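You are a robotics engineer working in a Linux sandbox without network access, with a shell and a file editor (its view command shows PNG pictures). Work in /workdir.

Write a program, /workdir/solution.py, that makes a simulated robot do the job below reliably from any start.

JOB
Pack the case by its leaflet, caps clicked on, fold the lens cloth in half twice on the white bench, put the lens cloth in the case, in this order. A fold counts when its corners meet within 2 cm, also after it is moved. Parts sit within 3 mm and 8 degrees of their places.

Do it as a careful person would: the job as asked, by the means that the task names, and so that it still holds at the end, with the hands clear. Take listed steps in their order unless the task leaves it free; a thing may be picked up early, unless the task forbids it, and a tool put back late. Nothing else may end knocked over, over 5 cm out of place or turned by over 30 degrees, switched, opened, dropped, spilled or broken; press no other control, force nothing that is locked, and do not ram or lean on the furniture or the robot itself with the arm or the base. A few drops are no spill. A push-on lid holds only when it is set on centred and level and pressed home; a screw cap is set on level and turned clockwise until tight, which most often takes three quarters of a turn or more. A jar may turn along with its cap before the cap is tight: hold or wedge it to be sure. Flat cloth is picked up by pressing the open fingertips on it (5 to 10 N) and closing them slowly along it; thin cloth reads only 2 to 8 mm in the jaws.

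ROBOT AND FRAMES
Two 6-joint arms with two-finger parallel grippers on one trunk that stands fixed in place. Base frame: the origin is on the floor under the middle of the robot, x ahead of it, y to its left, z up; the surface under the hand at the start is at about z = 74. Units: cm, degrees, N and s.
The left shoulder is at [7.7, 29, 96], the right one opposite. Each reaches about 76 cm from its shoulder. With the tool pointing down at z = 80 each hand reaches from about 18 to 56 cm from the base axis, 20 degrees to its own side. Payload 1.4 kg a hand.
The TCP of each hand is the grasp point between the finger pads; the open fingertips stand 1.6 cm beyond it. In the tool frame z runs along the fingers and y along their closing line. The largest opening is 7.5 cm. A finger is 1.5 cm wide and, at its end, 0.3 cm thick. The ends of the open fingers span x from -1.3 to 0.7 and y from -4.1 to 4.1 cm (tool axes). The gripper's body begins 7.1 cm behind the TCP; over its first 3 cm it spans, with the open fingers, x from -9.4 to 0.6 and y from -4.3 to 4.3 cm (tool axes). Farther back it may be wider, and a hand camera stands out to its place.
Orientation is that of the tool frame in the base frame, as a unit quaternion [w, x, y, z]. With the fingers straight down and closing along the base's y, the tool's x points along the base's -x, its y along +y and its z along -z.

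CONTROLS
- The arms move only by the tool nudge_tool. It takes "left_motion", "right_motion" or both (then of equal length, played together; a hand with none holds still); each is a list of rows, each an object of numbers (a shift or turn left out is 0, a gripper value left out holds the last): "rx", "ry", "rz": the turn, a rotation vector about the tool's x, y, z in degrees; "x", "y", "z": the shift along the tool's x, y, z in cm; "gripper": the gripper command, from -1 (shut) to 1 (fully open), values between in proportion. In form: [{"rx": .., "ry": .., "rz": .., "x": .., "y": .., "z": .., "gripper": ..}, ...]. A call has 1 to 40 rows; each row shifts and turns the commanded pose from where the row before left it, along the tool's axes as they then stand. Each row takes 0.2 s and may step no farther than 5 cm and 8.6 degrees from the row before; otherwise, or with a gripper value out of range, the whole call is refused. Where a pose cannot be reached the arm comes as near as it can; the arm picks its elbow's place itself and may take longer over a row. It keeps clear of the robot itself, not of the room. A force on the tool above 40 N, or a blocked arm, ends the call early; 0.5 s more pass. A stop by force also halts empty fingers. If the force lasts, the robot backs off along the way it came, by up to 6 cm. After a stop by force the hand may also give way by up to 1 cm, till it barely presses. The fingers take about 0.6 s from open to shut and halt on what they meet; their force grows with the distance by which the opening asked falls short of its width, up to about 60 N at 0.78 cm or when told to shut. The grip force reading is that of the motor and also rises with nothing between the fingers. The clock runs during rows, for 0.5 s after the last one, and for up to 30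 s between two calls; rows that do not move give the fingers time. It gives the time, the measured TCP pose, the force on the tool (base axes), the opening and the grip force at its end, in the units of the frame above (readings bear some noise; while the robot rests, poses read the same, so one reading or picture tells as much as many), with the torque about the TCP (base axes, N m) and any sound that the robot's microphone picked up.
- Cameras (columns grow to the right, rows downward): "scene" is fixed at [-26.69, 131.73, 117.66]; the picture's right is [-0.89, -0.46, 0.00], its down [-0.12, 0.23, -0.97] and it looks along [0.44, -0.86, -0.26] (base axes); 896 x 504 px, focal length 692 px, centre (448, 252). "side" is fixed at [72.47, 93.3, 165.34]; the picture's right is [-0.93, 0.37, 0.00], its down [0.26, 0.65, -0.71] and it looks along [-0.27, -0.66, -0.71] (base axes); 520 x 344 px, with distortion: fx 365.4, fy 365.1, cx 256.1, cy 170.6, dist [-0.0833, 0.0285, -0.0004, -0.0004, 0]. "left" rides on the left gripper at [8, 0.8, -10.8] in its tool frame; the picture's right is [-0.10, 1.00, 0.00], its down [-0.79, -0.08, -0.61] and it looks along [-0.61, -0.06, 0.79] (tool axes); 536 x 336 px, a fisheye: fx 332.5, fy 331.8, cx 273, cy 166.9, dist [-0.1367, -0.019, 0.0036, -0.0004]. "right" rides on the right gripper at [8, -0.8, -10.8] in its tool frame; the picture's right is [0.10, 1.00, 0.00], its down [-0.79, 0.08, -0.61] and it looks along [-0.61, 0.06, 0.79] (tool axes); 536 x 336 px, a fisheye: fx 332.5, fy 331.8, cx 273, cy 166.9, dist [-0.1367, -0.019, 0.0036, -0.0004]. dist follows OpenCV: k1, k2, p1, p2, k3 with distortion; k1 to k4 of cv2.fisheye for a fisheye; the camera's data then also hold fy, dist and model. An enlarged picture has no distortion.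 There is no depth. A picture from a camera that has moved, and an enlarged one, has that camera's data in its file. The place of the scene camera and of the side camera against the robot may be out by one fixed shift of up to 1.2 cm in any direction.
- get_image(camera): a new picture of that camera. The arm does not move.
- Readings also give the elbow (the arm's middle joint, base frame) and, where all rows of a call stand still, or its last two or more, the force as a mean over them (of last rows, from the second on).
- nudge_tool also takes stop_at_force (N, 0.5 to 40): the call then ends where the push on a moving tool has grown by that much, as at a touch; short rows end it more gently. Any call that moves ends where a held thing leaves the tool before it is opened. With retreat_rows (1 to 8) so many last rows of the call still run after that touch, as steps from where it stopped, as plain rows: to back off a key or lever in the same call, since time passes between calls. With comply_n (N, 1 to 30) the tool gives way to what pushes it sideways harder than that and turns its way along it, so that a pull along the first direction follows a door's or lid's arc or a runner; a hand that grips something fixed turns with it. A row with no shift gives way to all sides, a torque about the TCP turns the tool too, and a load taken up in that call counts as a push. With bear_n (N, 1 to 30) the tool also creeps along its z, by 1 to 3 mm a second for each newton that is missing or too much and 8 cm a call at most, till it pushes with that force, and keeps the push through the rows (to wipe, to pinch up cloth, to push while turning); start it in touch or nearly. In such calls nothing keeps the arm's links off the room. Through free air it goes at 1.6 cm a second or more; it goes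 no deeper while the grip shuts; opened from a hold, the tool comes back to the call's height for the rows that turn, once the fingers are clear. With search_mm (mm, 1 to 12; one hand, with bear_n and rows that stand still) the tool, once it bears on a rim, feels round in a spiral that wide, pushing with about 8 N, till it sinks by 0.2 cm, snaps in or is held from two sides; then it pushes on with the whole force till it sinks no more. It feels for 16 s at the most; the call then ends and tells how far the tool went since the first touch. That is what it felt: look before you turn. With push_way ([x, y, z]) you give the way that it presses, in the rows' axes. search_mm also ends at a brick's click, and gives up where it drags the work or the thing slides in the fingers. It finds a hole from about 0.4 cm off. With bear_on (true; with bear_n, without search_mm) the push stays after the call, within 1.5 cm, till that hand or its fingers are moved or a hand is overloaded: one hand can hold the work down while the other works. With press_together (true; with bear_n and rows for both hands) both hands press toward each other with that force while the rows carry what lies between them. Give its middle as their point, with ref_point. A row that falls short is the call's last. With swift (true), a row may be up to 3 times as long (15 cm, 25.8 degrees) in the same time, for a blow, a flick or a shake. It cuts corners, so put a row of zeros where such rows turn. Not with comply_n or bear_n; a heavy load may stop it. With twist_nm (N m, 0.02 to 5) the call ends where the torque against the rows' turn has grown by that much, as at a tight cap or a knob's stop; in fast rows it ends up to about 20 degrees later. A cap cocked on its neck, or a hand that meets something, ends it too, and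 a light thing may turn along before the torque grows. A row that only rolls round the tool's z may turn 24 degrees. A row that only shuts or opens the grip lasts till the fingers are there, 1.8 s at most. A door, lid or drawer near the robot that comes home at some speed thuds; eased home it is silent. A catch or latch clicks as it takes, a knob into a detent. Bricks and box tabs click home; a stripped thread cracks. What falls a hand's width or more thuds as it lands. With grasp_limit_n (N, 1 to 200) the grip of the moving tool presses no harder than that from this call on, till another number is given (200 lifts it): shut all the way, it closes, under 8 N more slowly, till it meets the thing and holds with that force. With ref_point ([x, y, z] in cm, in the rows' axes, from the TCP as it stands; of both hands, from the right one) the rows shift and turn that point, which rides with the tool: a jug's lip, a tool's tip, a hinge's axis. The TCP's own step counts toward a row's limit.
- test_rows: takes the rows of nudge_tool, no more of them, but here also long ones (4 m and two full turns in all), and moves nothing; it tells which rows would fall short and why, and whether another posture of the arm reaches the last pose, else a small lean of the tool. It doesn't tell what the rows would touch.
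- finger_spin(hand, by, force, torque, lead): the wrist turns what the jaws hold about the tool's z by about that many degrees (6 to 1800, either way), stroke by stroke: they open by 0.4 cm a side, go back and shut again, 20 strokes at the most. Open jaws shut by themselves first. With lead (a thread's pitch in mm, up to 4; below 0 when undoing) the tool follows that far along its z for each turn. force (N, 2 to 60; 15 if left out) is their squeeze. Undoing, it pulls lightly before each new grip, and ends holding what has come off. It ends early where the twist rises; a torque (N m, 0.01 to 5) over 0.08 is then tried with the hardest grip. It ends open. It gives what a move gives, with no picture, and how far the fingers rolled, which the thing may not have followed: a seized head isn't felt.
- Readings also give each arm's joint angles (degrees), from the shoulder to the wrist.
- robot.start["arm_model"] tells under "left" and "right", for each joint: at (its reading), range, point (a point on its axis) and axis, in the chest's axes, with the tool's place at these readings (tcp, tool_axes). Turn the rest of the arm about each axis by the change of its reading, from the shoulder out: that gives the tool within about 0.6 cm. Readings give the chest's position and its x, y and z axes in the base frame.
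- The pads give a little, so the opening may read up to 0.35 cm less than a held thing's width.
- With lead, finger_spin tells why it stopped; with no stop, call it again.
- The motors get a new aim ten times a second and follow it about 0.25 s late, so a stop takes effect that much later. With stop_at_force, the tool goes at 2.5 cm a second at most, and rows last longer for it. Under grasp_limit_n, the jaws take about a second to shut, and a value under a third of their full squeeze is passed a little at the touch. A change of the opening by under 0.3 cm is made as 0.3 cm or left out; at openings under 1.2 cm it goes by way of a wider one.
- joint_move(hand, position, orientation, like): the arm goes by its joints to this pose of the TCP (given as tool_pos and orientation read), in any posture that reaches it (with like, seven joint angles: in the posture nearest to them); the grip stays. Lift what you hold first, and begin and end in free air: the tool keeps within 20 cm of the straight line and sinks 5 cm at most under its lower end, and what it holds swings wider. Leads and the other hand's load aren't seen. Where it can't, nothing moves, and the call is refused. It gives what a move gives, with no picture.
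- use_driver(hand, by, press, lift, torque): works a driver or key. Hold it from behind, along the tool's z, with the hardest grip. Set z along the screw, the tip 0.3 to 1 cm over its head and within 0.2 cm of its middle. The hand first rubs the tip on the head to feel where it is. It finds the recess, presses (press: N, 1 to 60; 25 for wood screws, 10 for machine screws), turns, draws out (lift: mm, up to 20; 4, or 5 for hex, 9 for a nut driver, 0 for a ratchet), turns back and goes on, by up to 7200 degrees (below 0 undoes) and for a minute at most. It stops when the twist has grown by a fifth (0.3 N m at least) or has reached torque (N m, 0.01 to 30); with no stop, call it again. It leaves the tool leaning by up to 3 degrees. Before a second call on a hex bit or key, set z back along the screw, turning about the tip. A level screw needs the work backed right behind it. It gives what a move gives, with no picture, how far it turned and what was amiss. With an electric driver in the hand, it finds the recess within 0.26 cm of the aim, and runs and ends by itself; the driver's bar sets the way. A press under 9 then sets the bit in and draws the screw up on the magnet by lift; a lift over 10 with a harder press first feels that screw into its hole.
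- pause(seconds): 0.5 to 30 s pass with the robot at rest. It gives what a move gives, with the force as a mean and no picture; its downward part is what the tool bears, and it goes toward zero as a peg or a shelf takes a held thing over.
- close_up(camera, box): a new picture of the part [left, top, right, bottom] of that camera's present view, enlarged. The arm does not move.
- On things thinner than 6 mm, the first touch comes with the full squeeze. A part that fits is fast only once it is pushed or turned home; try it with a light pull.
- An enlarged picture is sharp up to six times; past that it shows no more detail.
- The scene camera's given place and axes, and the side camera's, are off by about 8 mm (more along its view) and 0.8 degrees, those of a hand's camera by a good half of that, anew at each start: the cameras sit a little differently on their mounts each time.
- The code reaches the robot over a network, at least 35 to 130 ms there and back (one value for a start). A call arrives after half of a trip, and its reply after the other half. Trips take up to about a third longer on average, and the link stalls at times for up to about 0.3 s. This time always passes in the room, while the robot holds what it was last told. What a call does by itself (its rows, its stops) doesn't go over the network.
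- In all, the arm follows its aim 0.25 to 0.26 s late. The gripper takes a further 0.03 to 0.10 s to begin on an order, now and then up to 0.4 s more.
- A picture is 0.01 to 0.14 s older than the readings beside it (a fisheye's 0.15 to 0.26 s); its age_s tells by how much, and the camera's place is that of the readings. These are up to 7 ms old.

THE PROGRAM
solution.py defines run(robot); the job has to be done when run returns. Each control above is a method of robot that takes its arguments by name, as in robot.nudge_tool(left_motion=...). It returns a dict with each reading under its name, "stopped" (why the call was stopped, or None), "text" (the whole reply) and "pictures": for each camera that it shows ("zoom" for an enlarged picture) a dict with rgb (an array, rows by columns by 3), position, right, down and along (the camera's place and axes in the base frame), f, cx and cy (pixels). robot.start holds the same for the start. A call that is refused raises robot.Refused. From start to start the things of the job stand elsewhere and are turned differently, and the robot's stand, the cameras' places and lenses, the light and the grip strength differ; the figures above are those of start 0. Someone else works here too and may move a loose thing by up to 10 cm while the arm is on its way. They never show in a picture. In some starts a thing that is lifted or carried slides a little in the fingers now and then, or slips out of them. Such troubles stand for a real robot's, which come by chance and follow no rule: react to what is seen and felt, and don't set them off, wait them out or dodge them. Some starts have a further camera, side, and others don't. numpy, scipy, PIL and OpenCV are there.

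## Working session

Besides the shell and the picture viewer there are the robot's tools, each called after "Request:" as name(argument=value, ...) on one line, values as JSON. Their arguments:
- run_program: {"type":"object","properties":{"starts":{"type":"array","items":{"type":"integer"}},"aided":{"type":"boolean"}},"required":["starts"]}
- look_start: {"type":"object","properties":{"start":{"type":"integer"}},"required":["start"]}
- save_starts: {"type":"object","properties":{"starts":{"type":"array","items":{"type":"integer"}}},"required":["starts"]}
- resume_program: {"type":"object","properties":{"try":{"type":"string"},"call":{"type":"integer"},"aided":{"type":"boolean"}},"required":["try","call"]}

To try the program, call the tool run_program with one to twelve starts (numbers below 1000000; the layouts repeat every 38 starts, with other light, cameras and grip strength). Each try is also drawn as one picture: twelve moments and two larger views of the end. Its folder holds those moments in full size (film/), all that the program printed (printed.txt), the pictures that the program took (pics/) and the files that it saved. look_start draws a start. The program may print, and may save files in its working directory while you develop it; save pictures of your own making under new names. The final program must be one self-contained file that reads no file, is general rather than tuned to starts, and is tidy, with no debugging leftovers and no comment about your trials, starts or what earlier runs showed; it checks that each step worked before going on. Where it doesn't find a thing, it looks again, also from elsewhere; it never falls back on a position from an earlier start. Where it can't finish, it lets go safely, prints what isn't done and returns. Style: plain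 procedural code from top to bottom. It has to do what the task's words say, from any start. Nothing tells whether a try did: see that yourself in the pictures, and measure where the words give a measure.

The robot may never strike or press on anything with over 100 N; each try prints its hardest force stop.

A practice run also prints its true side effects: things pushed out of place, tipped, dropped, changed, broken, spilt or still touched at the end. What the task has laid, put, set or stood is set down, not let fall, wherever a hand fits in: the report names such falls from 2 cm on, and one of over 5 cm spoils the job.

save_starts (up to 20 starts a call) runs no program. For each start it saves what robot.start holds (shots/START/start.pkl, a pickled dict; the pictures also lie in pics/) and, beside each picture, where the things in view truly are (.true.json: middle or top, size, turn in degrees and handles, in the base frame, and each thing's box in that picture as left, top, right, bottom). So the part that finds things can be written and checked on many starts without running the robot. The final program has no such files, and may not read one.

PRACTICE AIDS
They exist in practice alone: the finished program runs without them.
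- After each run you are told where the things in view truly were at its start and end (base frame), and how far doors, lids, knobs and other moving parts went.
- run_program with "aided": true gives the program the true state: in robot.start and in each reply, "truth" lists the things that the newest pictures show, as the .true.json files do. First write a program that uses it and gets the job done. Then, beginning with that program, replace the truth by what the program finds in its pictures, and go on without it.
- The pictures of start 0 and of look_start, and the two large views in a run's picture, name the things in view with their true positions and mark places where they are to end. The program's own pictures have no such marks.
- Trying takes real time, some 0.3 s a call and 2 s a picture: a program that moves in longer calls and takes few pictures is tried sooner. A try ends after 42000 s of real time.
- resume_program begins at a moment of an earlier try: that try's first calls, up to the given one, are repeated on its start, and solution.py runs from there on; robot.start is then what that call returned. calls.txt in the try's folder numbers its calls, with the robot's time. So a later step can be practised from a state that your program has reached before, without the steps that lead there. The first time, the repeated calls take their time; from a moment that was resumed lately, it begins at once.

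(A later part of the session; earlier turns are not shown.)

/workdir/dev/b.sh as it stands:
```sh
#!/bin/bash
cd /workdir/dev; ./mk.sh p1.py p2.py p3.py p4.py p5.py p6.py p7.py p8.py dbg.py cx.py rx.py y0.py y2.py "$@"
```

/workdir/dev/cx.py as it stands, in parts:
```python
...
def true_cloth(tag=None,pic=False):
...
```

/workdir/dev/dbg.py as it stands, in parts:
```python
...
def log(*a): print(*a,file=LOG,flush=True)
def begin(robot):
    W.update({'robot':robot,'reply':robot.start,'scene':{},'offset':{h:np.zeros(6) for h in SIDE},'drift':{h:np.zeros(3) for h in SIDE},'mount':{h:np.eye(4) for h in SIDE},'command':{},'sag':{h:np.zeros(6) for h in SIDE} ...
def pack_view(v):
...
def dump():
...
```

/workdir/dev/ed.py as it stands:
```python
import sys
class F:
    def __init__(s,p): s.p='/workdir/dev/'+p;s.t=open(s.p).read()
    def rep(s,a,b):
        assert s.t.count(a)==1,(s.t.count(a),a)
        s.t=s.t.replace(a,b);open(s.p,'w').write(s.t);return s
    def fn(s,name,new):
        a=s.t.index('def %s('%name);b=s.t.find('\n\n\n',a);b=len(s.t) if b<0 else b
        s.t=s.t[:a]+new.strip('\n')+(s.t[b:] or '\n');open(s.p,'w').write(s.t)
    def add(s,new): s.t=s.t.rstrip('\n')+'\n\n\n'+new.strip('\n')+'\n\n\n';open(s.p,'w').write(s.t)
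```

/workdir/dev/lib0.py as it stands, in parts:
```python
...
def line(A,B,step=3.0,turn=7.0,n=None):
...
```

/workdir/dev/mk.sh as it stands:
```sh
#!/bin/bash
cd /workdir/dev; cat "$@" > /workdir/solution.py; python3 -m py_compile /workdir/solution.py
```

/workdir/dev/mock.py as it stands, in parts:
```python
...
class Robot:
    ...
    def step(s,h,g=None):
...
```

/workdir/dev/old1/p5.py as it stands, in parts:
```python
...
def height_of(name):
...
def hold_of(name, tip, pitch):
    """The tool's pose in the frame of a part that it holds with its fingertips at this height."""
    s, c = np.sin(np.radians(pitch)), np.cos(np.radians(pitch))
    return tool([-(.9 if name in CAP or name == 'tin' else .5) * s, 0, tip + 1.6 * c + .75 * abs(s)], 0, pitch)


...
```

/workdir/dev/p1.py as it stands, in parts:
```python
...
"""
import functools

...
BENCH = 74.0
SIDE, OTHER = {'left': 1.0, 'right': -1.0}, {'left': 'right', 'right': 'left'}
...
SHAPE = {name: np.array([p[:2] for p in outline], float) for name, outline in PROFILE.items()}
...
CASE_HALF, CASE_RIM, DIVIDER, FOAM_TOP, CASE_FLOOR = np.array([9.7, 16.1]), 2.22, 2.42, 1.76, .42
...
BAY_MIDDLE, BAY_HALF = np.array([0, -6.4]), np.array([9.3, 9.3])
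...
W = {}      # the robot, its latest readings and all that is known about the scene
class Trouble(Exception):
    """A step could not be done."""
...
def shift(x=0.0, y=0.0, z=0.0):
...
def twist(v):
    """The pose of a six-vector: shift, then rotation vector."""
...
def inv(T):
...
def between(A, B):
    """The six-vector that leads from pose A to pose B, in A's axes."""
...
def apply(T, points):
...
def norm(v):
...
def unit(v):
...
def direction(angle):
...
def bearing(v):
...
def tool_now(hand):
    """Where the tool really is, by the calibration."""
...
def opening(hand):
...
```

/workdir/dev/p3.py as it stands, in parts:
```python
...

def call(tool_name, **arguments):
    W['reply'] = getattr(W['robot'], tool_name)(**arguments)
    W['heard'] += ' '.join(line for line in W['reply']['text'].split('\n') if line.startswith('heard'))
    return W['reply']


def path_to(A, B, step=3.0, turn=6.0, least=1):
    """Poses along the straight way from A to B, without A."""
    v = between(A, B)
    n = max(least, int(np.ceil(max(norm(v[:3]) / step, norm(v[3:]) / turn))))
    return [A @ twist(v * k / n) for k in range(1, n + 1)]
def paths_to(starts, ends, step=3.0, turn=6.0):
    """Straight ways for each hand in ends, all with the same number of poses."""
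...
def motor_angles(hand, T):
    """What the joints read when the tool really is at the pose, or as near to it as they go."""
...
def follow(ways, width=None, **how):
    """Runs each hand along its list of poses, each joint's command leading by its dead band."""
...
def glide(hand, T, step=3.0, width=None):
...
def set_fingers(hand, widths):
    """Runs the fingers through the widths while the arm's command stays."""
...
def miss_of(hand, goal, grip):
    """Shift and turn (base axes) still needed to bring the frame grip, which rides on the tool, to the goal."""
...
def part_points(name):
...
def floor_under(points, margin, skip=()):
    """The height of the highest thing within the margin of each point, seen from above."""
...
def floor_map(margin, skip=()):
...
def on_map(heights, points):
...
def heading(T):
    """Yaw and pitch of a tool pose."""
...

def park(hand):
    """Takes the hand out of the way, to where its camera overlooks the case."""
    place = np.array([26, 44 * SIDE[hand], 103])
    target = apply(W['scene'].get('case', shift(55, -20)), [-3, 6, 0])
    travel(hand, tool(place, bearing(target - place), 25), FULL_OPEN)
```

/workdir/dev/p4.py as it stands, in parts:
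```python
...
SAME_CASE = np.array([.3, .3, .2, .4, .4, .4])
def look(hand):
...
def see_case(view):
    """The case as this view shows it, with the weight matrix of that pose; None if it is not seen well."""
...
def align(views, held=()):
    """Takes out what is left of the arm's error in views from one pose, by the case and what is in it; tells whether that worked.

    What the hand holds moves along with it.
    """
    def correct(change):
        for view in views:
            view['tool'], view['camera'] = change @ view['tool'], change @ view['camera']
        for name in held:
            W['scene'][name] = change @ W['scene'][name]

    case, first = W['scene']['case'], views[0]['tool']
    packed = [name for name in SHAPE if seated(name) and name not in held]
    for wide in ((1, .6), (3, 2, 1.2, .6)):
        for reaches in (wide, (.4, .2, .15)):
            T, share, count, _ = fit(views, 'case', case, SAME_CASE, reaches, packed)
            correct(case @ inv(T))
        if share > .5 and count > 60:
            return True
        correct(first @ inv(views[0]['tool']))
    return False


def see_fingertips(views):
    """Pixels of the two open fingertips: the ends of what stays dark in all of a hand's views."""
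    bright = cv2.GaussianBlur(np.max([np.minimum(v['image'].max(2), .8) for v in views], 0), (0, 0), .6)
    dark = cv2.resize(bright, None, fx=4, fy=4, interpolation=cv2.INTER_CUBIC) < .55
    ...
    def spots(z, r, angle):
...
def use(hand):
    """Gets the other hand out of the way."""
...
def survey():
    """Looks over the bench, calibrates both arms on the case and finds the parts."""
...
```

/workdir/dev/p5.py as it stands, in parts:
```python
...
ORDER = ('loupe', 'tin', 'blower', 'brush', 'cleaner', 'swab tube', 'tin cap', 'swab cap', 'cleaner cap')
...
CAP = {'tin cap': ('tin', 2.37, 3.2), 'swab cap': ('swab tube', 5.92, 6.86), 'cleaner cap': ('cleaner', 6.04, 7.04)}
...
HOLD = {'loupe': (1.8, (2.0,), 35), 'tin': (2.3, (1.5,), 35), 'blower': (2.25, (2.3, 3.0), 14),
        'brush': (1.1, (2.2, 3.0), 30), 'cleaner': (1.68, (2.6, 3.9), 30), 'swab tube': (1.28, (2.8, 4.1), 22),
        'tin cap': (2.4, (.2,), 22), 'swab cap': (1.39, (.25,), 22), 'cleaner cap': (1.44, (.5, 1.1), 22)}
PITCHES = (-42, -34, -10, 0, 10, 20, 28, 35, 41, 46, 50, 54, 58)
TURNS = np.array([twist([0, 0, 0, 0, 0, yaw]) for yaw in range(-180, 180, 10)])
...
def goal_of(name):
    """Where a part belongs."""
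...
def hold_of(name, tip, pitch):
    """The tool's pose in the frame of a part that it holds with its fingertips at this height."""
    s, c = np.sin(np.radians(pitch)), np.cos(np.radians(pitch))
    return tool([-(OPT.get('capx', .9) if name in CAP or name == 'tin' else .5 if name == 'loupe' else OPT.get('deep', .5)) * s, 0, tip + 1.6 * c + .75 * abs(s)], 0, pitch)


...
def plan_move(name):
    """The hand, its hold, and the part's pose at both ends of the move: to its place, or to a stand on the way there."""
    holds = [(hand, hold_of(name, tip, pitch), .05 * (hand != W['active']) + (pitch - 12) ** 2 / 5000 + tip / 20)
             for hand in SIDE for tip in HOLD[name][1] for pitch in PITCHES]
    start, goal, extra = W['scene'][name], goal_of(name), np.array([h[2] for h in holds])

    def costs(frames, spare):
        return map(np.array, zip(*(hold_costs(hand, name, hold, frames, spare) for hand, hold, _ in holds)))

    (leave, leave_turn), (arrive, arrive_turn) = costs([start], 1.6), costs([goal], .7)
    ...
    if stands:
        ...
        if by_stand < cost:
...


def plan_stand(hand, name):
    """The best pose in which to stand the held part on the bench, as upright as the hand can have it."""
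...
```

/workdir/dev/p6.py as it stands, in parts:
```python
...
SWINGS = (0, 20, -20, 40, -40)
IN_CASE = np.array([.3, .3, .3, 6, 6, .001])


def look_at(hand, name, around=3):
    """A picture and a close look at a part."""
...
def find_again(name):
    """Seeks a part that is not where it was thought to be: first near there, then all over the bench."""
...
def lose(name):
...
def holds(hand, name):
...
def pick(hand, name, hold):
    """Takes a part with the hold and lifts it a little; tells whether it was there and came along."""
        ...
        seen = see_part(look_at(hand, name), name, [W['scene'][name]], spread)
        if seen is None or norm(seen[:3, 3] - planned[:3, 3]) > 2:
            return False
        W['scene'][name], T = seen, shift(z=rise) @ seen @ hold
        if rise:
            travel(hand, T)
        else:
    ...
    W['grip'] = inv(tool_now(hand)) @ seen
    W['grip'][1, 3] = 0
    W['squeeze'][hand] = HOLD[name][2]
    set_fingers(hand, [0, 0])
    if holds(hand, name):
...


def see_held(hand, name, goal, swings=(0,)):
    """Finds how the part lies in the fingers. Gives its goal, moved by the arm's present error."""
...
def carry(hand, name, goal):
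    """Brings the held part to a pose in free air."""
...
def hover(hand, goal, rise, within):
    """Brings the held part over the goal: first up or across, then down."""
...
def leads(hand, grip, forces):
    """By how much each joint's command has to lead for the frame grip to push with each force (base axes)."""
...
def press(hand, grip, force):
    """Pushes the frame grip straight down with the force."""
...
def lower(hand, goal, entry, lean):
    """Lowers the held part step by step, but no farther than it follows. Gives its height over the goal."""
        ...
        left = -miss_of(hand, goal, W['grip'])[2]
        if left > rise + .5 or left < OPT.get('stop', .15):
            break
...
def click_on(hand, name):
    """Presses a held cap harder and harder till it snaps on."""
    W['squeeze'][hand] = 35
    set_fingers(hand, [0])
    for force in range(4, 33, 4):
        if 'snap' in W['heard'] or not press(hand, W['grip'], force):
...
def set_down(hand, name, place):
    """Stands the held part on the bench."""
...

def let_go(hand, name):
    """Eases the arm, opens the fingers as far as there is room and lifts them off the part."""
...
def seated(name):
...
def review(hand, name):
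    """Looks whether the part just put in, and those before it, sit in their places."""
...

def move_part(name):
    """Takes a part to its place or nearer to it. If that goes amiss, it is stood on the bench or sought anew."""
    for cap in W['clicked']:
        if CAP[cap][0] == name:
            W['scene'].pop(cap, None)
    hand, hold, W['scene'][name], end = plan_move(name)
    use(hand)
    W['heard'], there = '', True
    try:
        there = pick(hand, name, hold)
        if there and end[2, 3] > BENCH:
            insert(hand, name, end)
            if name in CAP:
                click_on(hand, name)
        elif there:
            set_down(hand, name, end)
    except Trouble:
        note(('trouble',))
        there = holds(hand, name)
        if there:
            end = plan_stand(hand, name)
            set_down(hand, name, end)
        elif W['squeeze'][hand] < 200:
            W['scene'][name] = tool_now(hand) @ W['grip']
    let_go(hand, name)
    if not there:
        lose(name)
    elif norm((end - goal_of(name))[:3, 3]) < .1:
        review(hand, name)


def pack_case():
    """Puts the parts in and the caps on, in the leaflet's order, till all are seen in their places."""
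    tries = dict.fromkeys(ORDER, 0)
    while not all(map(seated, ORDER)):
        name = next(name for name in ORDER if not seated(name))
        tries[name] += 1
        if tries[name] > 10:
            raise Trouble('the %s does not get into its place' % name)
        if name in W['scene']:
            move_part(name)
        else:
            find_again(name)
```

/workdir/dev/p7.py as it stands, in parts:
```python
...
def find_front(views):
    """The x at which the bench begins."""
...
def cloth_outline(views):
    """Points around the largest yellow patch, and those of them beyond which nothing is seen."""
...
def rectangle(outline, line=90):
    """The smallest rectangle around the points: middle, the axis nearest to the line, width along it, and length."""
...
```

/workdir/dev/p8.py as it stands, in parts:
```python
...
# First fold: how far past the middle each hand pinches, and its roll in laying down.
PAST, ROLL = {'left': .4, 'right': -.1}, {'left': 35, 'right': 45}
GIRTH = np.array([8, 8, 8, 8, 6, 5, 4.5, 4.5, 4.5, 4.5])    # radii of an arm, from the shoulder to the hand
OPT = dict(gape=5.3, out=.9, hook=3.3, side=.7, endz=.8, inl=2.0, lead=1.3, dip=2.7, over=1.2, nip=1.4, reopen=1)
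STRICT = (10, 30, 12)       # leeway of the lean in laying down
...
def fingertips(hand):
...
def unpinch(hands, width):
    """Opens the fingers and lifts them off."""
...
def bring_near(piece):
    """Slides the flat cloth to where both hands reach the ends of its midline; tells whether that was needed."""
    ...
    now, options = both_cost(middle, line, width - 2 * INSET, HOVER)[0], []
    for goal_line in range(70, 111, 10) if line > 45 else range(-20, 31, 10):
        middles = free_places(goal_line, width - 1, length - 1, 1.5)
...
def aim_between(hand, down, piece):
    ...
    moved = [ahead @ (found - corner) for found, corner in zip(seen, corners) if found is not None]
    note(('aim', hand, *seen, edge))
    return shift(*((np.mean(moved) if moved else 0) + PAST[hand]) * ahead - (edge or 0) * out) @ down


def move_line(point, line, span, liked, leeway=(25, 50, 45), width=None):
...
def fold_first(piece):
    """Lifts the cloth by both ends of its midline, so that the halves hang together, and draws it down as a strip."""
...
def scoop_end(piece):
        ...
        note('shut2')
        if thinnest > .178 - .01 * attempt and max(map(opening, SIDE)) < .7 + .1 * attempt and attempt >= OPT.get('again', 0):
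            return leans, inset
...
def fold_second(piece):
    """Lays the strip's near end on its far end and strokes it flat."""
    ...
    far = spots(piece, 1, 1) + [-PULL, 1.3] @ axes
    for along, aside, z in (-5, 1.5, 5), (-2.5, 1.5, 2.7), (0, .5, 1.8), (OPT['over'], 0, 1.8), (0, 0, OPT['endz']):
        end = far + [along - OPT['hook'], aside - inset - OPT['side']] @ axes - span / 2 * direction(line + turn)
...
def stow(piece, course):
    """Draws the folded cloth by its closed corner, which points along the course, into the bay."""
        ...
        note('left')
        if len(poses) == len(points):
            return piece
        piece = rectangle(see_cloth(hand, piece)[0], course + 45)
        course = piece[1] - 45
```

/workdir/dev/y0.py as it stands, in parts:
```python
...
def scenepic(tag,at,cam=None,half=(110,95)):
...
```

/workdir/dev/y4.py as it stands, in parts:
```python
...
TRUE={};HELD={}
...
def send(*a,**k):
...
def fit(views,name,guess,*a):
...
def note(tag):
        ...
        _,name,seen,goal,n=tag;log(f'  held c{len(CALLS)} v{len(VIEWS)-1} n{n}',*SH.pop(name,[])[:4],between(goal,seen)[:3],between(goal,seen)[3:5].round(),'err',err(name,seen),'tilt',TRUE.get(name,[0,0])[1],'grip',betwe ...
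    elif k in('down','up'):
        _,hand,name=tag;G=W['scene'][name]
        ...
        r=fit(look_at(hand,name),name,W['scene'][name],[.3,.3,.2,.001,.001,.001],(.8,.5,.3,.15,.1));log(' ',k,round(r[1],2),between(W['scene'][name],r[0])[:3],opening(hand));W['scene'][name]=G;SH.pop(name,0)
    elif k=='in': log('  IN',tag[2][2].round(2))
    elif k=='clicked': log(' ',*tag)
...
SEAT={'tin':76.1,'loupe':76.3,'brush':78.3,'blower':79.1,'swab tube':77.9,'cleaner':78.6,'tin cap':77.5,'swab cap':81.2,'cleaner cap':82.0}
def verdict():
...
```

```bash
cd /workdir/dev; mkdir -p bak1; cp p?.py bak1/; cat > /tmp/e.py <<'EOF'
import sys; sys.path.insert(0,'/workdir/dev')
from ed import F
f=F('p3.py')
f.fn('call','''
def call(tool_name, **arguments):
    try:
        W['reply'] = getattr(W['robot'], tool_name)(**arguments)
    except W['robot'].Refused as refusal:
        raise Trouble('the robot refused a move: %s' % refusal)
    W['heard'] += ' '.join(line for line in W['reply']['text'].split('\\n') if line.startswith('heard'))
    return W['reply']
''')
f=F('p4.py')
f.rep('''    case, first = W['scene']['case'], views[0]['tool']
    packed''','''    case, best = W['scene']['case'], (.4, views[0]['tool'])
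    packed''')
f.rep('''    for wide in ((1, .6), (3, 2, 1.2, .6)):
        for reaches in (wide, (.4, .2, .15)):
            T, share, count, _ = fit(views, 'case', case, SAME_CASE, reaches, packed)
            correct(case @ inv(T))
        if share > .5 and count > 60:
            return True
        correct(first @ inv(views[0]['tool']))
    return False
''','''    for wide in ((1, .6), (3, 2, 1.2, .6)):
        first = views[0]['tool']
        for reaches in (wide, (.4, .2, .15)):
            T, share, count, _ = fit(views, 'case', case, SAME_CASE, reaches, packed)
            correct(case @ inv(T))
        if share > best[0] and count > 60:
            best = share, views[0]['tool']
        correct(first @ inv(views[0]['tool']))
        if best[0] > .5:
            break
    correct(best[1] @ inv(first))
    return best[0] > .4
''')
f=F('p5.py')
f.rep("-(OPT.get('capx', .9) if name in CAP or name == 'tin' else .5 if name == 'loupe' else OPT.get('deep', .5)) * s","-(.9 if name in CAP or name == 'tin' else .5) * s")
a=f.t.index("HOLD = ");b=f.t.index("PITCHES = ")
f.rep(f.t[a:b],'''HOLD = {'loupe': (1.8, (2.0,), 45), 'tin': (2.3, (1.5,), 45), 'blower': (2.25, (2.3, 3.0), 25),
        'brush': (1.1, (2.2, 3.0), 45), 'cleaner': (1.68, (2.6, 3.9), 40), 'swab tube': (1.28, (2.8, 4.1), 40),
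        'tin cap': (2.4, (.2,), 35), 'swab cap': (1.39, (.25,), 35), 'cleaner cap': (1.44, (.5, 1.1), 35)}
''')
f.rep('''    holds = [(hand, hold_of(name, tip, pitch), .05 * (hand != W['active']) + (pitch - 12) ** 2 / 5000 + tip / 20)
             for hand in SIDE for tip in HOLD[name][1] for pitch in PITCHES]
''','''    holds = [(hand, hold_of(name, tip, pitch), .05 * (hand != W['active']) + (pitch - 12) ** 2 / 5000 + tip / 20
              + .3 * sum(miss[:2] == (name, hand) and abs(miss[2] - pitch) < 9 for miss in W['missed']))
             for hand in SIDE for tip in HOLD[name][1] for pitch in PITCHES]
''')
f=F('p6.py')
f.rep('''IN_CASE = np.array([.3, .3, .3, 6, 6, .001])
''','''IN_CASE = np.array([.3, .3, .3, 6, 6, .001])
ASIDE = .15 * np.array([(0, 0), (0, 0), (-1, 0), (1, 0), (0, 1), (0, -1), (0, 0)])      # aims of the tries to set a part in
''')
f.fn('watch','''
def follow_case(view):
    """If the view shows the case elsewhere, moves it there with its contents; tells whether it did."""
    seen, case = see_case(view), W['scene']['case']
    off = np.zeros(6) if seen is None else between(case, seen[0]) * [1, 1, 0, 0, 0, 1]
    moved = norm(off[:2]) > 1.5 or abs(off[5]) > 3
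    for name in ['case'] + [name for name in SHAPE if seated(name)] if moved else []:
        W['scene'][name] = case @ twist(off) @ inv(case) @ W['scene'][name]
    return moved


def watch(hand, name, held=()):
    """Views of a part from the hand and, if the case shows how they go together, one from the parked hand."""
    views = look_at(hand, name)
    aligned = align(views, held)
    if (not aligned or norm((views[0]['tool'] - tool_now(hand))[:3, 3]) > 1.2) and follow_case(look(OTHER[hand])):
        raise Trouble('the case has been moved')
    if aligned:
        far = look_at(OTHER[hand], name, 8)
        for view in far:
            view['other hand'] = views[0]['tool'], opening(hand)
        if align(far):
            return views + far[1:]
    return views
''')
f.rep('''        if seen is None or norm(seen[:3, 3] - planned[:3, 3]) > 2:
            return False
''','''        if seen is None or norm(seen[:3, 3] - planned[:3, 3]) > 2:
            if rise:
                return False
            seen = W['scene'][name]
''')
f.fn('rub','''
def rub(hand, T, force, sideways):
    """Presses the held part down at the pose and pushes it round in all directions, so that it finds its way in."""
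    k = np.arange(14)
    round_about = sideways * np.interp(k, [0, 2, 11, 13], [0, 1, 1, 0])[:, None] * direction(45 * k + 180) * [1, 1.4]
    forces = np.c_[(round_about + [.08 * force, 0]) @ T[:2, :2].T, -force * np.interp(k, [0, 2, 11, 13], [.3, 1, 1, .7])]
    return send({hand: motor_angles(hand, T @ inv(W['grip'])) + leads(hand, W['grip'], forces)})
''')
f.rep("left < OPT.get('stop', .15)","left < .15")
f.fn('insert','''
def aim(hand, name, place, goal, spot, rise):
    """Brings the held part by sight over a spot near its goal. Gives the goal as last seen."""
    for _ in range(3):
        hover(hand, goal @ spot, rise, .15)
        goal = see_held(hand, name, place)
        slid = between(inv(W['first grip']), inv(W['grip']))
        if norm(slid[:3]) > 1.8 or norm(slid[3:]) > 12:
            raise Trouble('the %s has slid in the fingers' % name)
        miss = miss_of(hand, goal @ spot, W['grip'])
        if norm(miss[:2]) < .25 and norm(miss[3:5]) < 3:
            break
    hover(hand, goal @ spot, rise, .1)
    return goal


def insert(hand, name, place):
    """Sets the held part into its pocket or onto its neck, edge first, and sees that it has gone in straight."""
    entry = CAP[name][2] - CAP[name][1] if name in CAP else FOAM_TOP - CASE_FLOOR
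    over = height_of(CAP[name][0]) - CAP[name][1] if name in CAP else entry
    deep, lean = max(entry - .5, .55), np.array([-.25, 0, 0, 0, -4 if name in CAP else 4, 0])
    carry(hand, name, shift(z=over + 2) @ place)
    goal = see_held(hand, name, place, SWINGS)
    if norm(between(W['first grip'], W['grip'])[3:]) > 12:
        raise Trouble('the %s has swung in the fingers' % name)
    hover(hand, goal, over + .8, .2)
    for aside in ASIDE:
        goal = aim(hand, name, place, goal, shift(*aside) @ twist(lean), entry + .6)
        spot = goal @ shift(*aside)
        left = lower(hand, spot, entry, lean)
        note(('tap', hand, name, goal))
        for sideways in (1, 1.8, 2.6):
            if left > deep and norm(miss_of(hand, spot, W['grip'])[:2]) < .45 and 'snap' not in W['heard']:
                rub(hand, shift(z=entry - .1) @ spot @ twist(lean * [0, 0, 0, 1, 1, 1]), 4, sideways)
                left = -miss_of(hand, goal, W['grip'])[2]
                note(('rub', hand, name, goal))
        if 'snap' in W['heard']:
            return
        if left < deep + .15:
            glide(hand, shift(z=-.3) @ goal @ inv(W['grip']), .25)
            goal = see_held(hand, name, place)
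            miss = miss_of(hand, goal, W['grip'])
            note(('in', name, miss))
            if -miss[2] < deep and norm(miss[:2]) < .35 and norm(miss[3:5]) < 8:
                return
        press(hand, np.eye(4), 0)
        glide(hand, shift(z=entry + .8 + miss_of(hand, goal, W['grip'])[2]) @ tool_now(hand), .3)
    raise Trouble('the %s does not go in' % name)
''')
f.rep('''    W['squeeze'][hand] = 35
    set_fingers(hand, [0])
''','')
f.rep('''    W['grip'][1, 3] = 0
''','''    W['grip'][1, 3] = 0
    W['first grip'] = W['grip']
''')
f.fn('move_part','''
def move_part(name):
    """Takes a part to its place or nearer to it. If that goes amiss, it is stood on the bench or sought anew."""
    for cap in W['clicked']:
        if CAP[cap][0] == name:
            W['scene'].pop(cap, None)
    hand, hold, W['scene'][name], end = plan_move(name)
    use(hand)
    W['heard'], there = '', False
    try:
        there = pick(hand, name, hold)
        if not there:
            raise Trouble('the %s was not taken' % name)
        if end[2, 3] > BENCH:
            insert(hand, name, end)
            if name in CAP:
                click_on(hand, name)
        else:
            set_down(hand, name, end)
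    except Trouble:
        note(('trouble',))
        W['missed'].append((name, hand, heading(hold)[1]))
        if holds(hand, name):
            there = put_aside(hand, name)
        elif W['squeeze'][hand] < 200:
            there, W['scene'][name] = False, tool_now(hand) @ W['grip']
    let_go(hand, name)
    if norm((W['scene'][name] - goal_of(name))[:2, 3]) < 1.5:
        review(hand, name)
    elif not there:
        lose(name)
''')
f.rep('''def let_go(''','''def put_aside(hand, name):
    """Stands the held part on some free spot; tells whether it stayed in the fingers till there."""
    for _ in range(3):
        try:
            set_down(hand, name, plan_stand(hand, name))
            return True
        except Trouble:
            note(('trouble',))
            W['scene'][name] = tool_now(hand) @ W['grip']
            if not holds(hand, name):
                return False
            glide(hand, shift(z=3) @ tool_now(hand), 1)
    foot = apply(tool_now(hand) @ W['grip'], part_points(name))
    glide(hand, shift(z=(floor_under(foot, 0, [name]) - foot[:, 2]).max()) @ tool_now(hand), .5)
    return False


def let_go(''')
f.fn('pack_case','''
def pack_case():
    """Puts the parts in and the caps on, in the leaflet's order, till all are seen in their places."""
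    tries = dict.fromkeys(ORDER, 0)
    while not all(map(seated, ORDER)):
        name = next(name for name in ORDER if not seated(name))
        tries[name] += 1
        if tries[name] > 14:
            raise Trouble('the %s does not get into its place' % name)
        try:
            if name in W['scene']:
                move_part(name)
            else:
                find_again(name)
        except Trouble:
            note(('trouble',))
            tries[name] += 2
            back_off()
''')
f=F('p3.py')
f.rep('''def park(hand):''','''def back_off():
    """Lifts the empty hands that are low, after something has gone amiss."""
    for hand in SIDE:
        W['squeeze'][hand] = 200
        if tool_now(hand)[2, 3] < BENCH + 12:
            set_fingers(hand, [max(opening(hand), 4)] * 2)
            glide(hand, shift(z=6) @ tool_now(hand), 1)


def park(hand):''')
f=F('dbg.py');f.rep("'lost':{},","'lost':{},'missed':[],")
f=F('y4.py');f.rep('''    elif k=='in':''','''    elif k in('tap','rub'):
        _,hand,name,goal=tag;m=-(goal[:3,:3].T@miss_of(hand,goal,W['grip'])[:3]);log('   ',k,len(CALLS),m,*([round(TRUE[name][0][2]-SEAT[name],1),TRUE[name][1]] if name in TRUE else []))
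    elif k=='in':''')
a=f.t.index("    elif k in('down','up'):");b=f.t.index("    elif k in('tap'")
f.rep(f.t[a:b],"    elif k=='up': HELD['g']=W['grip'];SH.clear()\n    elif k=='down': pass\n")
EOF
python3 /tmp/e.py; grep -n "OPT" p[1-7].py; cat mock.py | head -60
```

```text
"""kinematic stand-in for the robot, to catch crashes offline: python3 mock.py layout [file]"""
import sys,os,pickle,time,numpy as np,cv2
os.chdir('/workdir');sys.path.insert(0,'dev')
from lay import truth
M={};exec(open('dev/p1.py').read()+open('dev/p2.py').read(),M);globals().update({k:v for k,v in M.items() if k[0]!='_'})
NAMES={'polish tin':'tin','eye loupe':'loupe','lens brush':'brush','dust blower':'blower','swab tube':'swab tube','lens cleaner':'cleaner','cleaner cap':'cleaner cap','swab cap':'swab cap','polish cap':'tin cap','blue case':'case'}
M['hand_hulls']=lambda w:[ConvexHull([[x,k*(w/2+y),z] for z,xs,ys in ((1.55,(.65,-.8),(0,.3)),(-7.1,(.7,-9.4),(0,2.2))) for x in xs for y in ys]).equations for k in (1,-1)]
class Robot:
    class Refused(Exception): pass
    def __init__(s,lay):
        s.T=truth(lay);s.scene={NAMES[n]:shift(t['centre'][0],t['centre'][1],74) for n,t in s.T.items() if n in NAMES}
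        s.cmd={h:tool([30.6,12.9*SIDE[h],95.9]) for h in SIDE};s.q={h:joints_for(h,s.cmd[h]) for h in SIDE};s.w={h:7.5 for h in SIDE};s.t=0;s.held={};s.n=0
        s.start=s.reply();s.start['truth']=list(s.T.values())
    def reply(s,text=''):
        r={'stopped':None,'text':text,'time_s':s.t}
        for h in SIDE:
            T=forward(h,s.q[h]);r.update({h+'_tool_pos':T[:3,3],h+'_orientation':np.roll(Rotation.from_matrix(T[:3,:3]).as_quat(),1),h+'_width':s.w[h],h+'_joint angles':np.insert(s.q[h],2,0),h+'_wrist_force':np.zeros(3),h+'_gripper_force':0,h+'_moment':np.zeros(3)})
        r['truth']=[{'name':k,'centre':apply(s.scene[n],[0,0,1.2 if n=='case' else SHAPE[n][:,0].max()/2]),'tilt':0} for k,n in NAMES.items()]
        return r
    def floor(s,n,P):
        c=apply(inv(s.scene['case']),P[:3,3])
        if n+' cap' not in SHAPE and n not in POCKET:
            b={'tin cap':'tin','swab cap':'swab tube','cleaner cap':'cleaner'}[n]
            if norm(s.scene[b][:2,3]-P[:2,3])<1: return s.scene[b][2,3]+{'tin':2.4,'swab tube':5.9,'cleaner':6.0}[b]
        if (abs(c[:2])<CASE_HALF).all(): return 74+(CASE_FLOOR if n in POCKET and norm(c[:2]-POCKET[n][:2])<.3 else FOAM_TOP)
        return 74
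    def step(s,h,g=None):
        q=joints_for(h,s.cmd[h])
        if not np.isfinite(q).all(): print('MOCK unreachable',h,s.cmd[h][:3,3]);return
        d=np.array([.15,.9,.3,.45,.45,.4]);q=q-[0,-.15,0,0,0,0];s.q[h]=np.clip(np.clip(s.q[h],q-d,q+d),*LIMITS.T);T=forward(h,s.q[h])
        if h in s.held:
            n,G=s.held[h];P=T@G;f=s.floor(n,P)
            if P[2,3]<f:
                T=shift(0,0,f-P[2,3])@T;s.q[h]=joints_for(h,T)
            s.scene[n]=T@G
        z=apply(T,[.7,0,1.6])[2]
        if z<74.1: T=shift(0,0,74.1-z)@T;s.q[h]=joints_for(h,T)
        if g is not None:
            w=(g+1)*3.75;s.w[h]=max(w,.2*(z<74.5))
            for n in SHAPE:
                p=apply(inv(s.scene[n]),apply(T,[0,0,.8]));R=SHAPE[n][:,1].max()
                if norm(p[:2])<1.2 and -.3<p[2]<SHAPE[n][:,0].max()+.3 and (h not in s.held or s.held[h][0]==n):
                    if w<2*R:
                        s.w[h]=2*R-.1
                        if h not in s.held: G=inv(T)@s.scene[n];G[1,3]=0;s.held[h]=(n,G)
                    elif h in s.held: del s.held[h];P=s.scene[n];s.scene[n]=shift(P[0,3],P[1,3],s.floor(n,P))
    def nudge_tool(s,left_motion=None,right_motion=None,**k):
        s.n+=1
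        for h,rows in (('left',left_motion),('right',right_motion)):
            assert rows is None or 0<len(rows)<=40
            for r in rows or []:
                v=np.array([r.get(a,0) for a in ('x','y','z','rx','ry','rz')]);assert norm(v[:3])<=5 and norm(v[3:])<=8.6,v
                s.cmd[h]=s.cmd[h]@twist(v);s.step(h,r.get('gripper'));s.t+=.2
        s.t+=.6;return s.reply('heard: snap' if any('cap' in n and s.scene[n][2,3]<s.floor(n,s.scene[n])+.02 and s.scene[n][2,3]>76 for n,_ in s.held.values()) else '')
    def pause(s,seconds): s.t+=seconds;return s.reply()
    def joint_move(s,hand,position,orientation):
        s.cmd[hand]=pose(Rotation.from_quat(np.roll(orientation,-1)).as_matrix(),position);s.step(hand);s.t+=1;return s.reply()
    def cam(s,h):
        z=unit(np.array([-.61,-.06*SIDE[h],.79]));x=unit(np.cross([-.79,-.08*SIDE[h],-.61],z));T=forward(h,s.q[h])
        return {'tool':T,'camera':T@pose(np.array([x,np.cross(z,x),z]).T,[8,.8*SIDE[h],-10.8]),'opening':s.w[h],'other hand':(forward(OTHER[h],s.q[OTHER[h]]),s.w[OTHER[h]]),'f':np.array([332.5,332.5]),'centre':np.array([273,167.]),'dist':np.array([-.1367,-.019,.0036,-.0004]),'image':np.zeros((336,536,3))}
```

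```bash
cd /workdir/dev; cat > /tmp/e.py <<'EOF'
import sys; sys.path.insert(0,'/workdir/dev')
from ed import F
f=F('p8.py')
f.rep("{'left': 35, 'right': 45}","{'left': 15, 'right': 45}")
f.rep("gape=5.3, out=.9, hook=3.3, side=.7, endz=.8, inl=2.0, lead=1.3, dip=2.7, over=1.2,","gape=4.7, out=.9, hook=3.0, side=.8, endz=.8, inl=2.0, lead=1.3, dip=2.7,")
f.rep(" (OPT['over'], 0, 1.8),","")
f.rep(" if line > 45 else range(-20, 31, 10)","")
f.rep(" and attempt >= OPT.get('again', 0)","")
f.rep('''    note(('aim', hand, *seen, edge))
''','''    note(('aim', hand, *seen, edge))
    if edge is None and not moved:
        raise Trouble('the cloth is not where it was')
''')
open('/workdir/dev/p9.py','w').write('''

# ---------------------------------------------------------------- the job

def let_cloth_go():
    """Lowers what the hands hold of the cloth, lets go and gets the right hand out of the way."""
    holding = [hand for hand in SIDE if opening(hand) < 1.2]
    if holding:
        follow(paths_to({hand: tool_now(hand) for hand in holding},
                        {hand: shift(z=on_map(W['floor'], fingertips(hand)) + 1.5 - fingertips(hand)[2]) @ tool_now(hand)
                         for hand in holding}, 1))
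        unpinch(holding, 4)
    back_off()
    park('right')
    W['active'] = 'left'


def fold_cloth():
    """Folds the cloth twice, looking at its outline before and after each step. Gives the packet's rectangle."""
    piece = rectangle(W['cloth']) if len(W['cloth']) else (apply(W['scene']['case'], [-8, 35, 0])[:2], 90, 40, 40)
    piece, slides = rectangle(see_cloth('left', piece)[0]), 0
    side = (piece[2] + piece[3]) / 2
    for _ in range(10):
        try:
            if min(piece[2:]) > .75 * side:
                slides += 1
                if slides > 4 or not bring_near(piece):
                    note(('stage', 'FLAT', piece))
                    piece = fold_first(piece)
            elif piece[3] > .75 * side:
                note(('stage', 'STRIP', piece))
                piece = fold_second(piece)
            elif piece[2] < .75 * side:
                note(('stage', 'PACKET', piece))
                return piece
        except Trouble:
            note(('trouble',))
            let_cloth_go()
        piece = rectangle(see_cloth('left', piece)[0], piece[1])
    raise Trouble('the cloth does not get folded')


def run(robot):
    W.update({'robot': robot, 'reply': robot.start, 'heard': '', 'active': None, 'command': {}, 'open view': {},
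              'scene': {}, 'lost': {}, 'missed': [], 'clicked': set(), 'whites': {hand: [] for hand in SIDE}})
    for key, value in (('offset', np.zeros(6)), ('drift', np.zeros(3)), ('mount', np.eye(4)), ('sag', np.zeros(6)),
                       ('squeeze', 200)):
        W[key] = dict.fromkeys(SIDE, value)
    to_do = ['packing the case', 'folding the cloth', 'putting the cloth in the case']
    try:
        views = survey()
        W['front'], W['cloth'] = find_front(views), cloth_outline(views)[0]
        pack_case()
        to_do.pop(0)
        note(('stage', 'PACKED', None))
        W['floor'] = floor_map(1.5)
        packet = fold_cloth()
        to_do.pop(0)
        stow(packet, packet[1] + 135)
        to_do.pop(0)
        park(W['active'])
    except Trouble as trouble:
        note(('trouble',))
        print('Not done: %s, as %s.' % (', '.join(to_do) or 'parking the hand', trouble))
        with contextlib.suppress(Trouble):
            let_cloth_go() if 'floor' in W else back_off()
''')
f=F('p1.py');f.rep("import functools","import contextlib\nimport functools")
open('/workdir/dev/z1.py','w').write('''


FR={};H=['left'];MOCK=os.getcwd().startswith('/tmp/mock');CC=[None]
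_call3=call
def call(tool_name,**a):
    r=_call3(tool_name,**a)
    for t in r.get('truth',[]):
        if t['name']=='lens cloth' and 'own_corners' in t: CC[0]=(len(CALLS),np.array(t['own_corners']));CALLS[-1]['corners']=CC[0][1]
    return r
def tc(): return CC[0][1] if CC[0] and CC[0][0]==len(CALLS) else true_cloth() if 'truth' in W['robot'].start and not MOCK else None
def st(tag,pic=False):
    r=tc()
    if r is None: return
    u=FR.get('u',np.array([1.,0]))
    if FR.get('follow'): u=direction(bearing(fingertips(W['active'])[:2]-r[:,:2].mean(0))+135)
    M=np.c_[u,[-u[1],u[0]]];o=r[2,:2] if FR.get('follow') or 'o' not in FR else FR['o'];c=(r[:,:2]-o)@M;d=norm(r[:,None]-r[None])
    tp=[np.r_[(fingertips(h)[:2]-o)@M,fingertips(h)[2]-74].round(1) for h in (['left'] if not FR.get('follow') else [W['active']])]
    log(f'{tag:7s} u',c[:,0].round(1),'v',c[:,1].round(1),'z',(r[:,2]-74).round(1),'max',d.max().round(1),'w',opening('left'),opening('right'),*tp,len(CALLS))
    if pic: scenepic(tag,r.mean(0)+[-4,-6,2],half=(85,50))
    return r
def gaps(r): return '%.1f/%.1f'%(norm(r[:,None]-r[None]).max(),norm((r[:,None]-r[None])[...,:2]).max())
_note1=note
def note(tag):
    if type(tag)==tuple:
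        if tag[0]=='stage':
            log('STAGE',tag[1],'call',len(CALLS),W['reply']['time_s'],round(time.time()-T0),tag[2]);dump()
            if tag[1]=='PACKED' and 'truth' in W['robot'].start and not MOCK: verdict()
            c=tc()
            if tag[1]=='STRIP' and c is not None: c=c[:,:2];FR.update(u=unit(c[0]+c[3]-c[1]-c[2]),o=c[2]);st('strip')
            if tag[1]=='PACKET': FR['follow']=1
        elif tag[0] in('fold','drag','aim','cost') or tag[0]=='pair' and tag[1]>6: log(*tag)
        else: _note1(tag)
    elif tag.endswith('2') or tag in('nipped','left','dragged'):
        r=st(tag,tag in FR.get('pics',('rel2','left')))
        if tag in('rel2','left') and r is not None: print(tag,gaps(r),end=' ')
    elif tag=='rel':
        c=tc()
        if c is None: return
        U=unit((c[1]+c[2]-c[0]-c[3])[:2]);u,v=c[:,:2]@U,c[:,:2]@direction(bearing(U)-90)
        print('fold 1 gap %.1f %.1f shear %.1f %.1f'%(v[0]-v[3],v[1]-v[2],u[0]-u[3],u[1]-u[2]),end=' ')
T0=time.time()
if MOCK:
    def see_cloth(hand,piece): return spots((*piece[:2],piece[2]+.5,piece[3]+.5),np.array([-1,-1,1,1]),np.array([-1,1,1,-1])),[]
''')
open('/workdir/dev/z2.py','w').write('''
_run=run
def run(robot):
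    try: _run(robot)
    except Exception: log(traceback.format_exc());print('CRASH',traceback.format_exc()[-200:])
    log('END',len(CALLS),W['reply']['time_s'],round(time.time()-T0))
    if 'truth' in robot.start and not MOCK: verdict();st('end')
    dump()
''')
open('/workdir/dev/b.sh','w').write('''#!/bin/bash
cd /workdir/dev; ./mk.sh p1.py p2.py p3.py p4.py p5.py p6.py p7.py p8.py p9.py dbg.py cx.py rx.py y0.py y4.py z1.py "$@"
''')
f=F('p8.py')
f.rep('''        if len(poses) == len(points):
            return piece
        piece = rectangle(see_cloth(hand, piece)[0], course + 45)
        course = piece[1] - 45
''','''        piece = rectangle(see_cloth(hand, piece)[0], course + 45)
        course = piece[1] - 45
        note(('aim', 'bay', apply(inv(W['scene']['case']), [*piece[0], BENCH])[:2] - BAY_MIDDLE, piece[1:]))
        if len(poses) == len(points):
            return
    raise Trouble('the cloth does not get into the bay')
''')
EOF
python3 /tmp/e.py && ./b.sh z2.py && time timeout 560 python3 mock.py 23; tail -25 /tmp/mock/log.txt | ./sq; grep -c TROUBLE /tmp/mock/log.txt
```

```text
Not done: folding the cloth, putting the cloth in the case, as the cloth does not get folded.
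MOCK 23 done 275 calls 405 s sim 184 s real
cost slide the cloth into reach -11.6
cost reach the cloth with both hands .6
cost slide the cloth into reach -11.6
cost reach the cloth with both hands .6
cost slide the cloth into reach -11.6
STAGE FLAT call 461 393.1999999999937 156 (array([49.77, 24.73]), 74.40719604492188, 21.25591278076172, 27.830297470092773)
cost lay down the folded cloth 458.0
 TROUBLE Trouble: there is no way to lay down the folded cloth
STAGE FLAT call 464 396.79999999999364 161 (array([49.77, 24.73]), 74.40719604492188, 21.25591468811035, 27.83030128479004)
cost lay down the folded cloth 458.0
 TROUBLE Trouble: there is no way to lay down the folded cloth
STAGE FLAT call 467 400.5999999999936 165 (array([49.77, 24.73]), 74.40719604492188, 21.25591278076172, 27.83030128479004)
cost lay down the folded cloth 458.0
 TROUBLE Trouble: there is no way to lay down the folded cloth
STAGE FLAT call 468 401.3999999999936 170 (array([49.77, 24.73]), 74.40719604492188, 21.255908966064453, 27.830299377441406)
cost lay down the folded cloth 458.0
 TROUBLE Trouble: there is no way to lay down the folded cloth
STAGE FLAT call 469 402.1999999999936 174 (array([49.77, 24.73]), 74.40719604492188, 21.255910873413086, 27.830299377441406)
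cost lay down the folded cloth 458.0
 TROUBLE Trouble: there is no way to lay down the folded cloth
STAGE FLAT call 470 402.99999999999363 179 (array([49.77, 24.73]), 74.40719604492188, 21.25590705871582, 27.830297470092773)
cost lay down the folded cloth 458.0
 TROUBLE Trouble: there is no way to lay down the folded cloth
 TROUBLE Trouble: the cloth does not get folded
END 472 404.59999999999366 184
7
real	3m5.241s
user	4m0.901s
sys	0m6.022s
```

```bash
cd /workdir/dev; python3 - <<'EOF'
import sys; sys.path.insert(0,'/workdir/dev')
from ed import F
f=F('z1.py')
f.rep("    def see_cloth(hand,piece): return spots(","""    def pack_case(_p=pack_case):
        if os.environ.get('PACK'): return _p()
        for n in ORDER: W['scene'][n]=goal_of(n)
    def see_cloth(hand,piece):
        if min(piece[2:])>18: piece=(*piece[:2],28.2,28.2)
        return spots(""")
EOF
./b.sh z2.py && time timeout 560 python3 mock.py 23; tail -22 /tmp/mock/log.txt | ./sq 120; grep -c TROUBLE /tmp/mock/log.txt
```

```text
MOCK 23 done 108 calls 295 s sim 54 s real
cost look at the cloth .5
aim left [67.91 37.47] [40.93 45.31] None
fold [46. 19.25] 0 [. 35. .] [. 15. .]
STAGE STRIP call 61 121.80000000000086 40 (array([46., 24.]), 90.0, 14.10000228881836, 28.199996948242188)
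cost fold the strip 1.9
cost look at the cloth .7
aim right [31.9 16.95] [33.55 17.65]
cost look at the cloth .7
aim left [31.9 31.05] [35.75 29.15]
fold [. 35. .] [. 35. .]
aim far [47.1 32.35] None 1.4255258589656137
aim far [47.1 32.35] None 1.4255258589656137
aim far [47.1 32.35] None 1.4255258589656137
aim far [47.1 32.35] None 1.4255258589656137
STAGE PACKET call 100 206.1999999999974 48 (array([40.05, 25.3]), 90.0, 14.10000228881836, 14.099996566772461)
cost bring the cloth to the case .2
drag right [34.77 20.02] 225.0 [45. 35.] 36 73
aim bay [-21.1 -9.62] (315.03206634521484, 14.100004196166992, 14.099995613098145)
cost bring the cloth to the case -1.9
drag right [36.96 -38.] 270.03206634521484 [-89.97 15.] 38 38
aim bay [-.1 -.02] (450.03207383677363, 14.100003242492676, 14.099995613098145)
END 135 294.59999999999377 54
0
real	0m54.982s
user	1m7.951s
sys	0m4.044s
```

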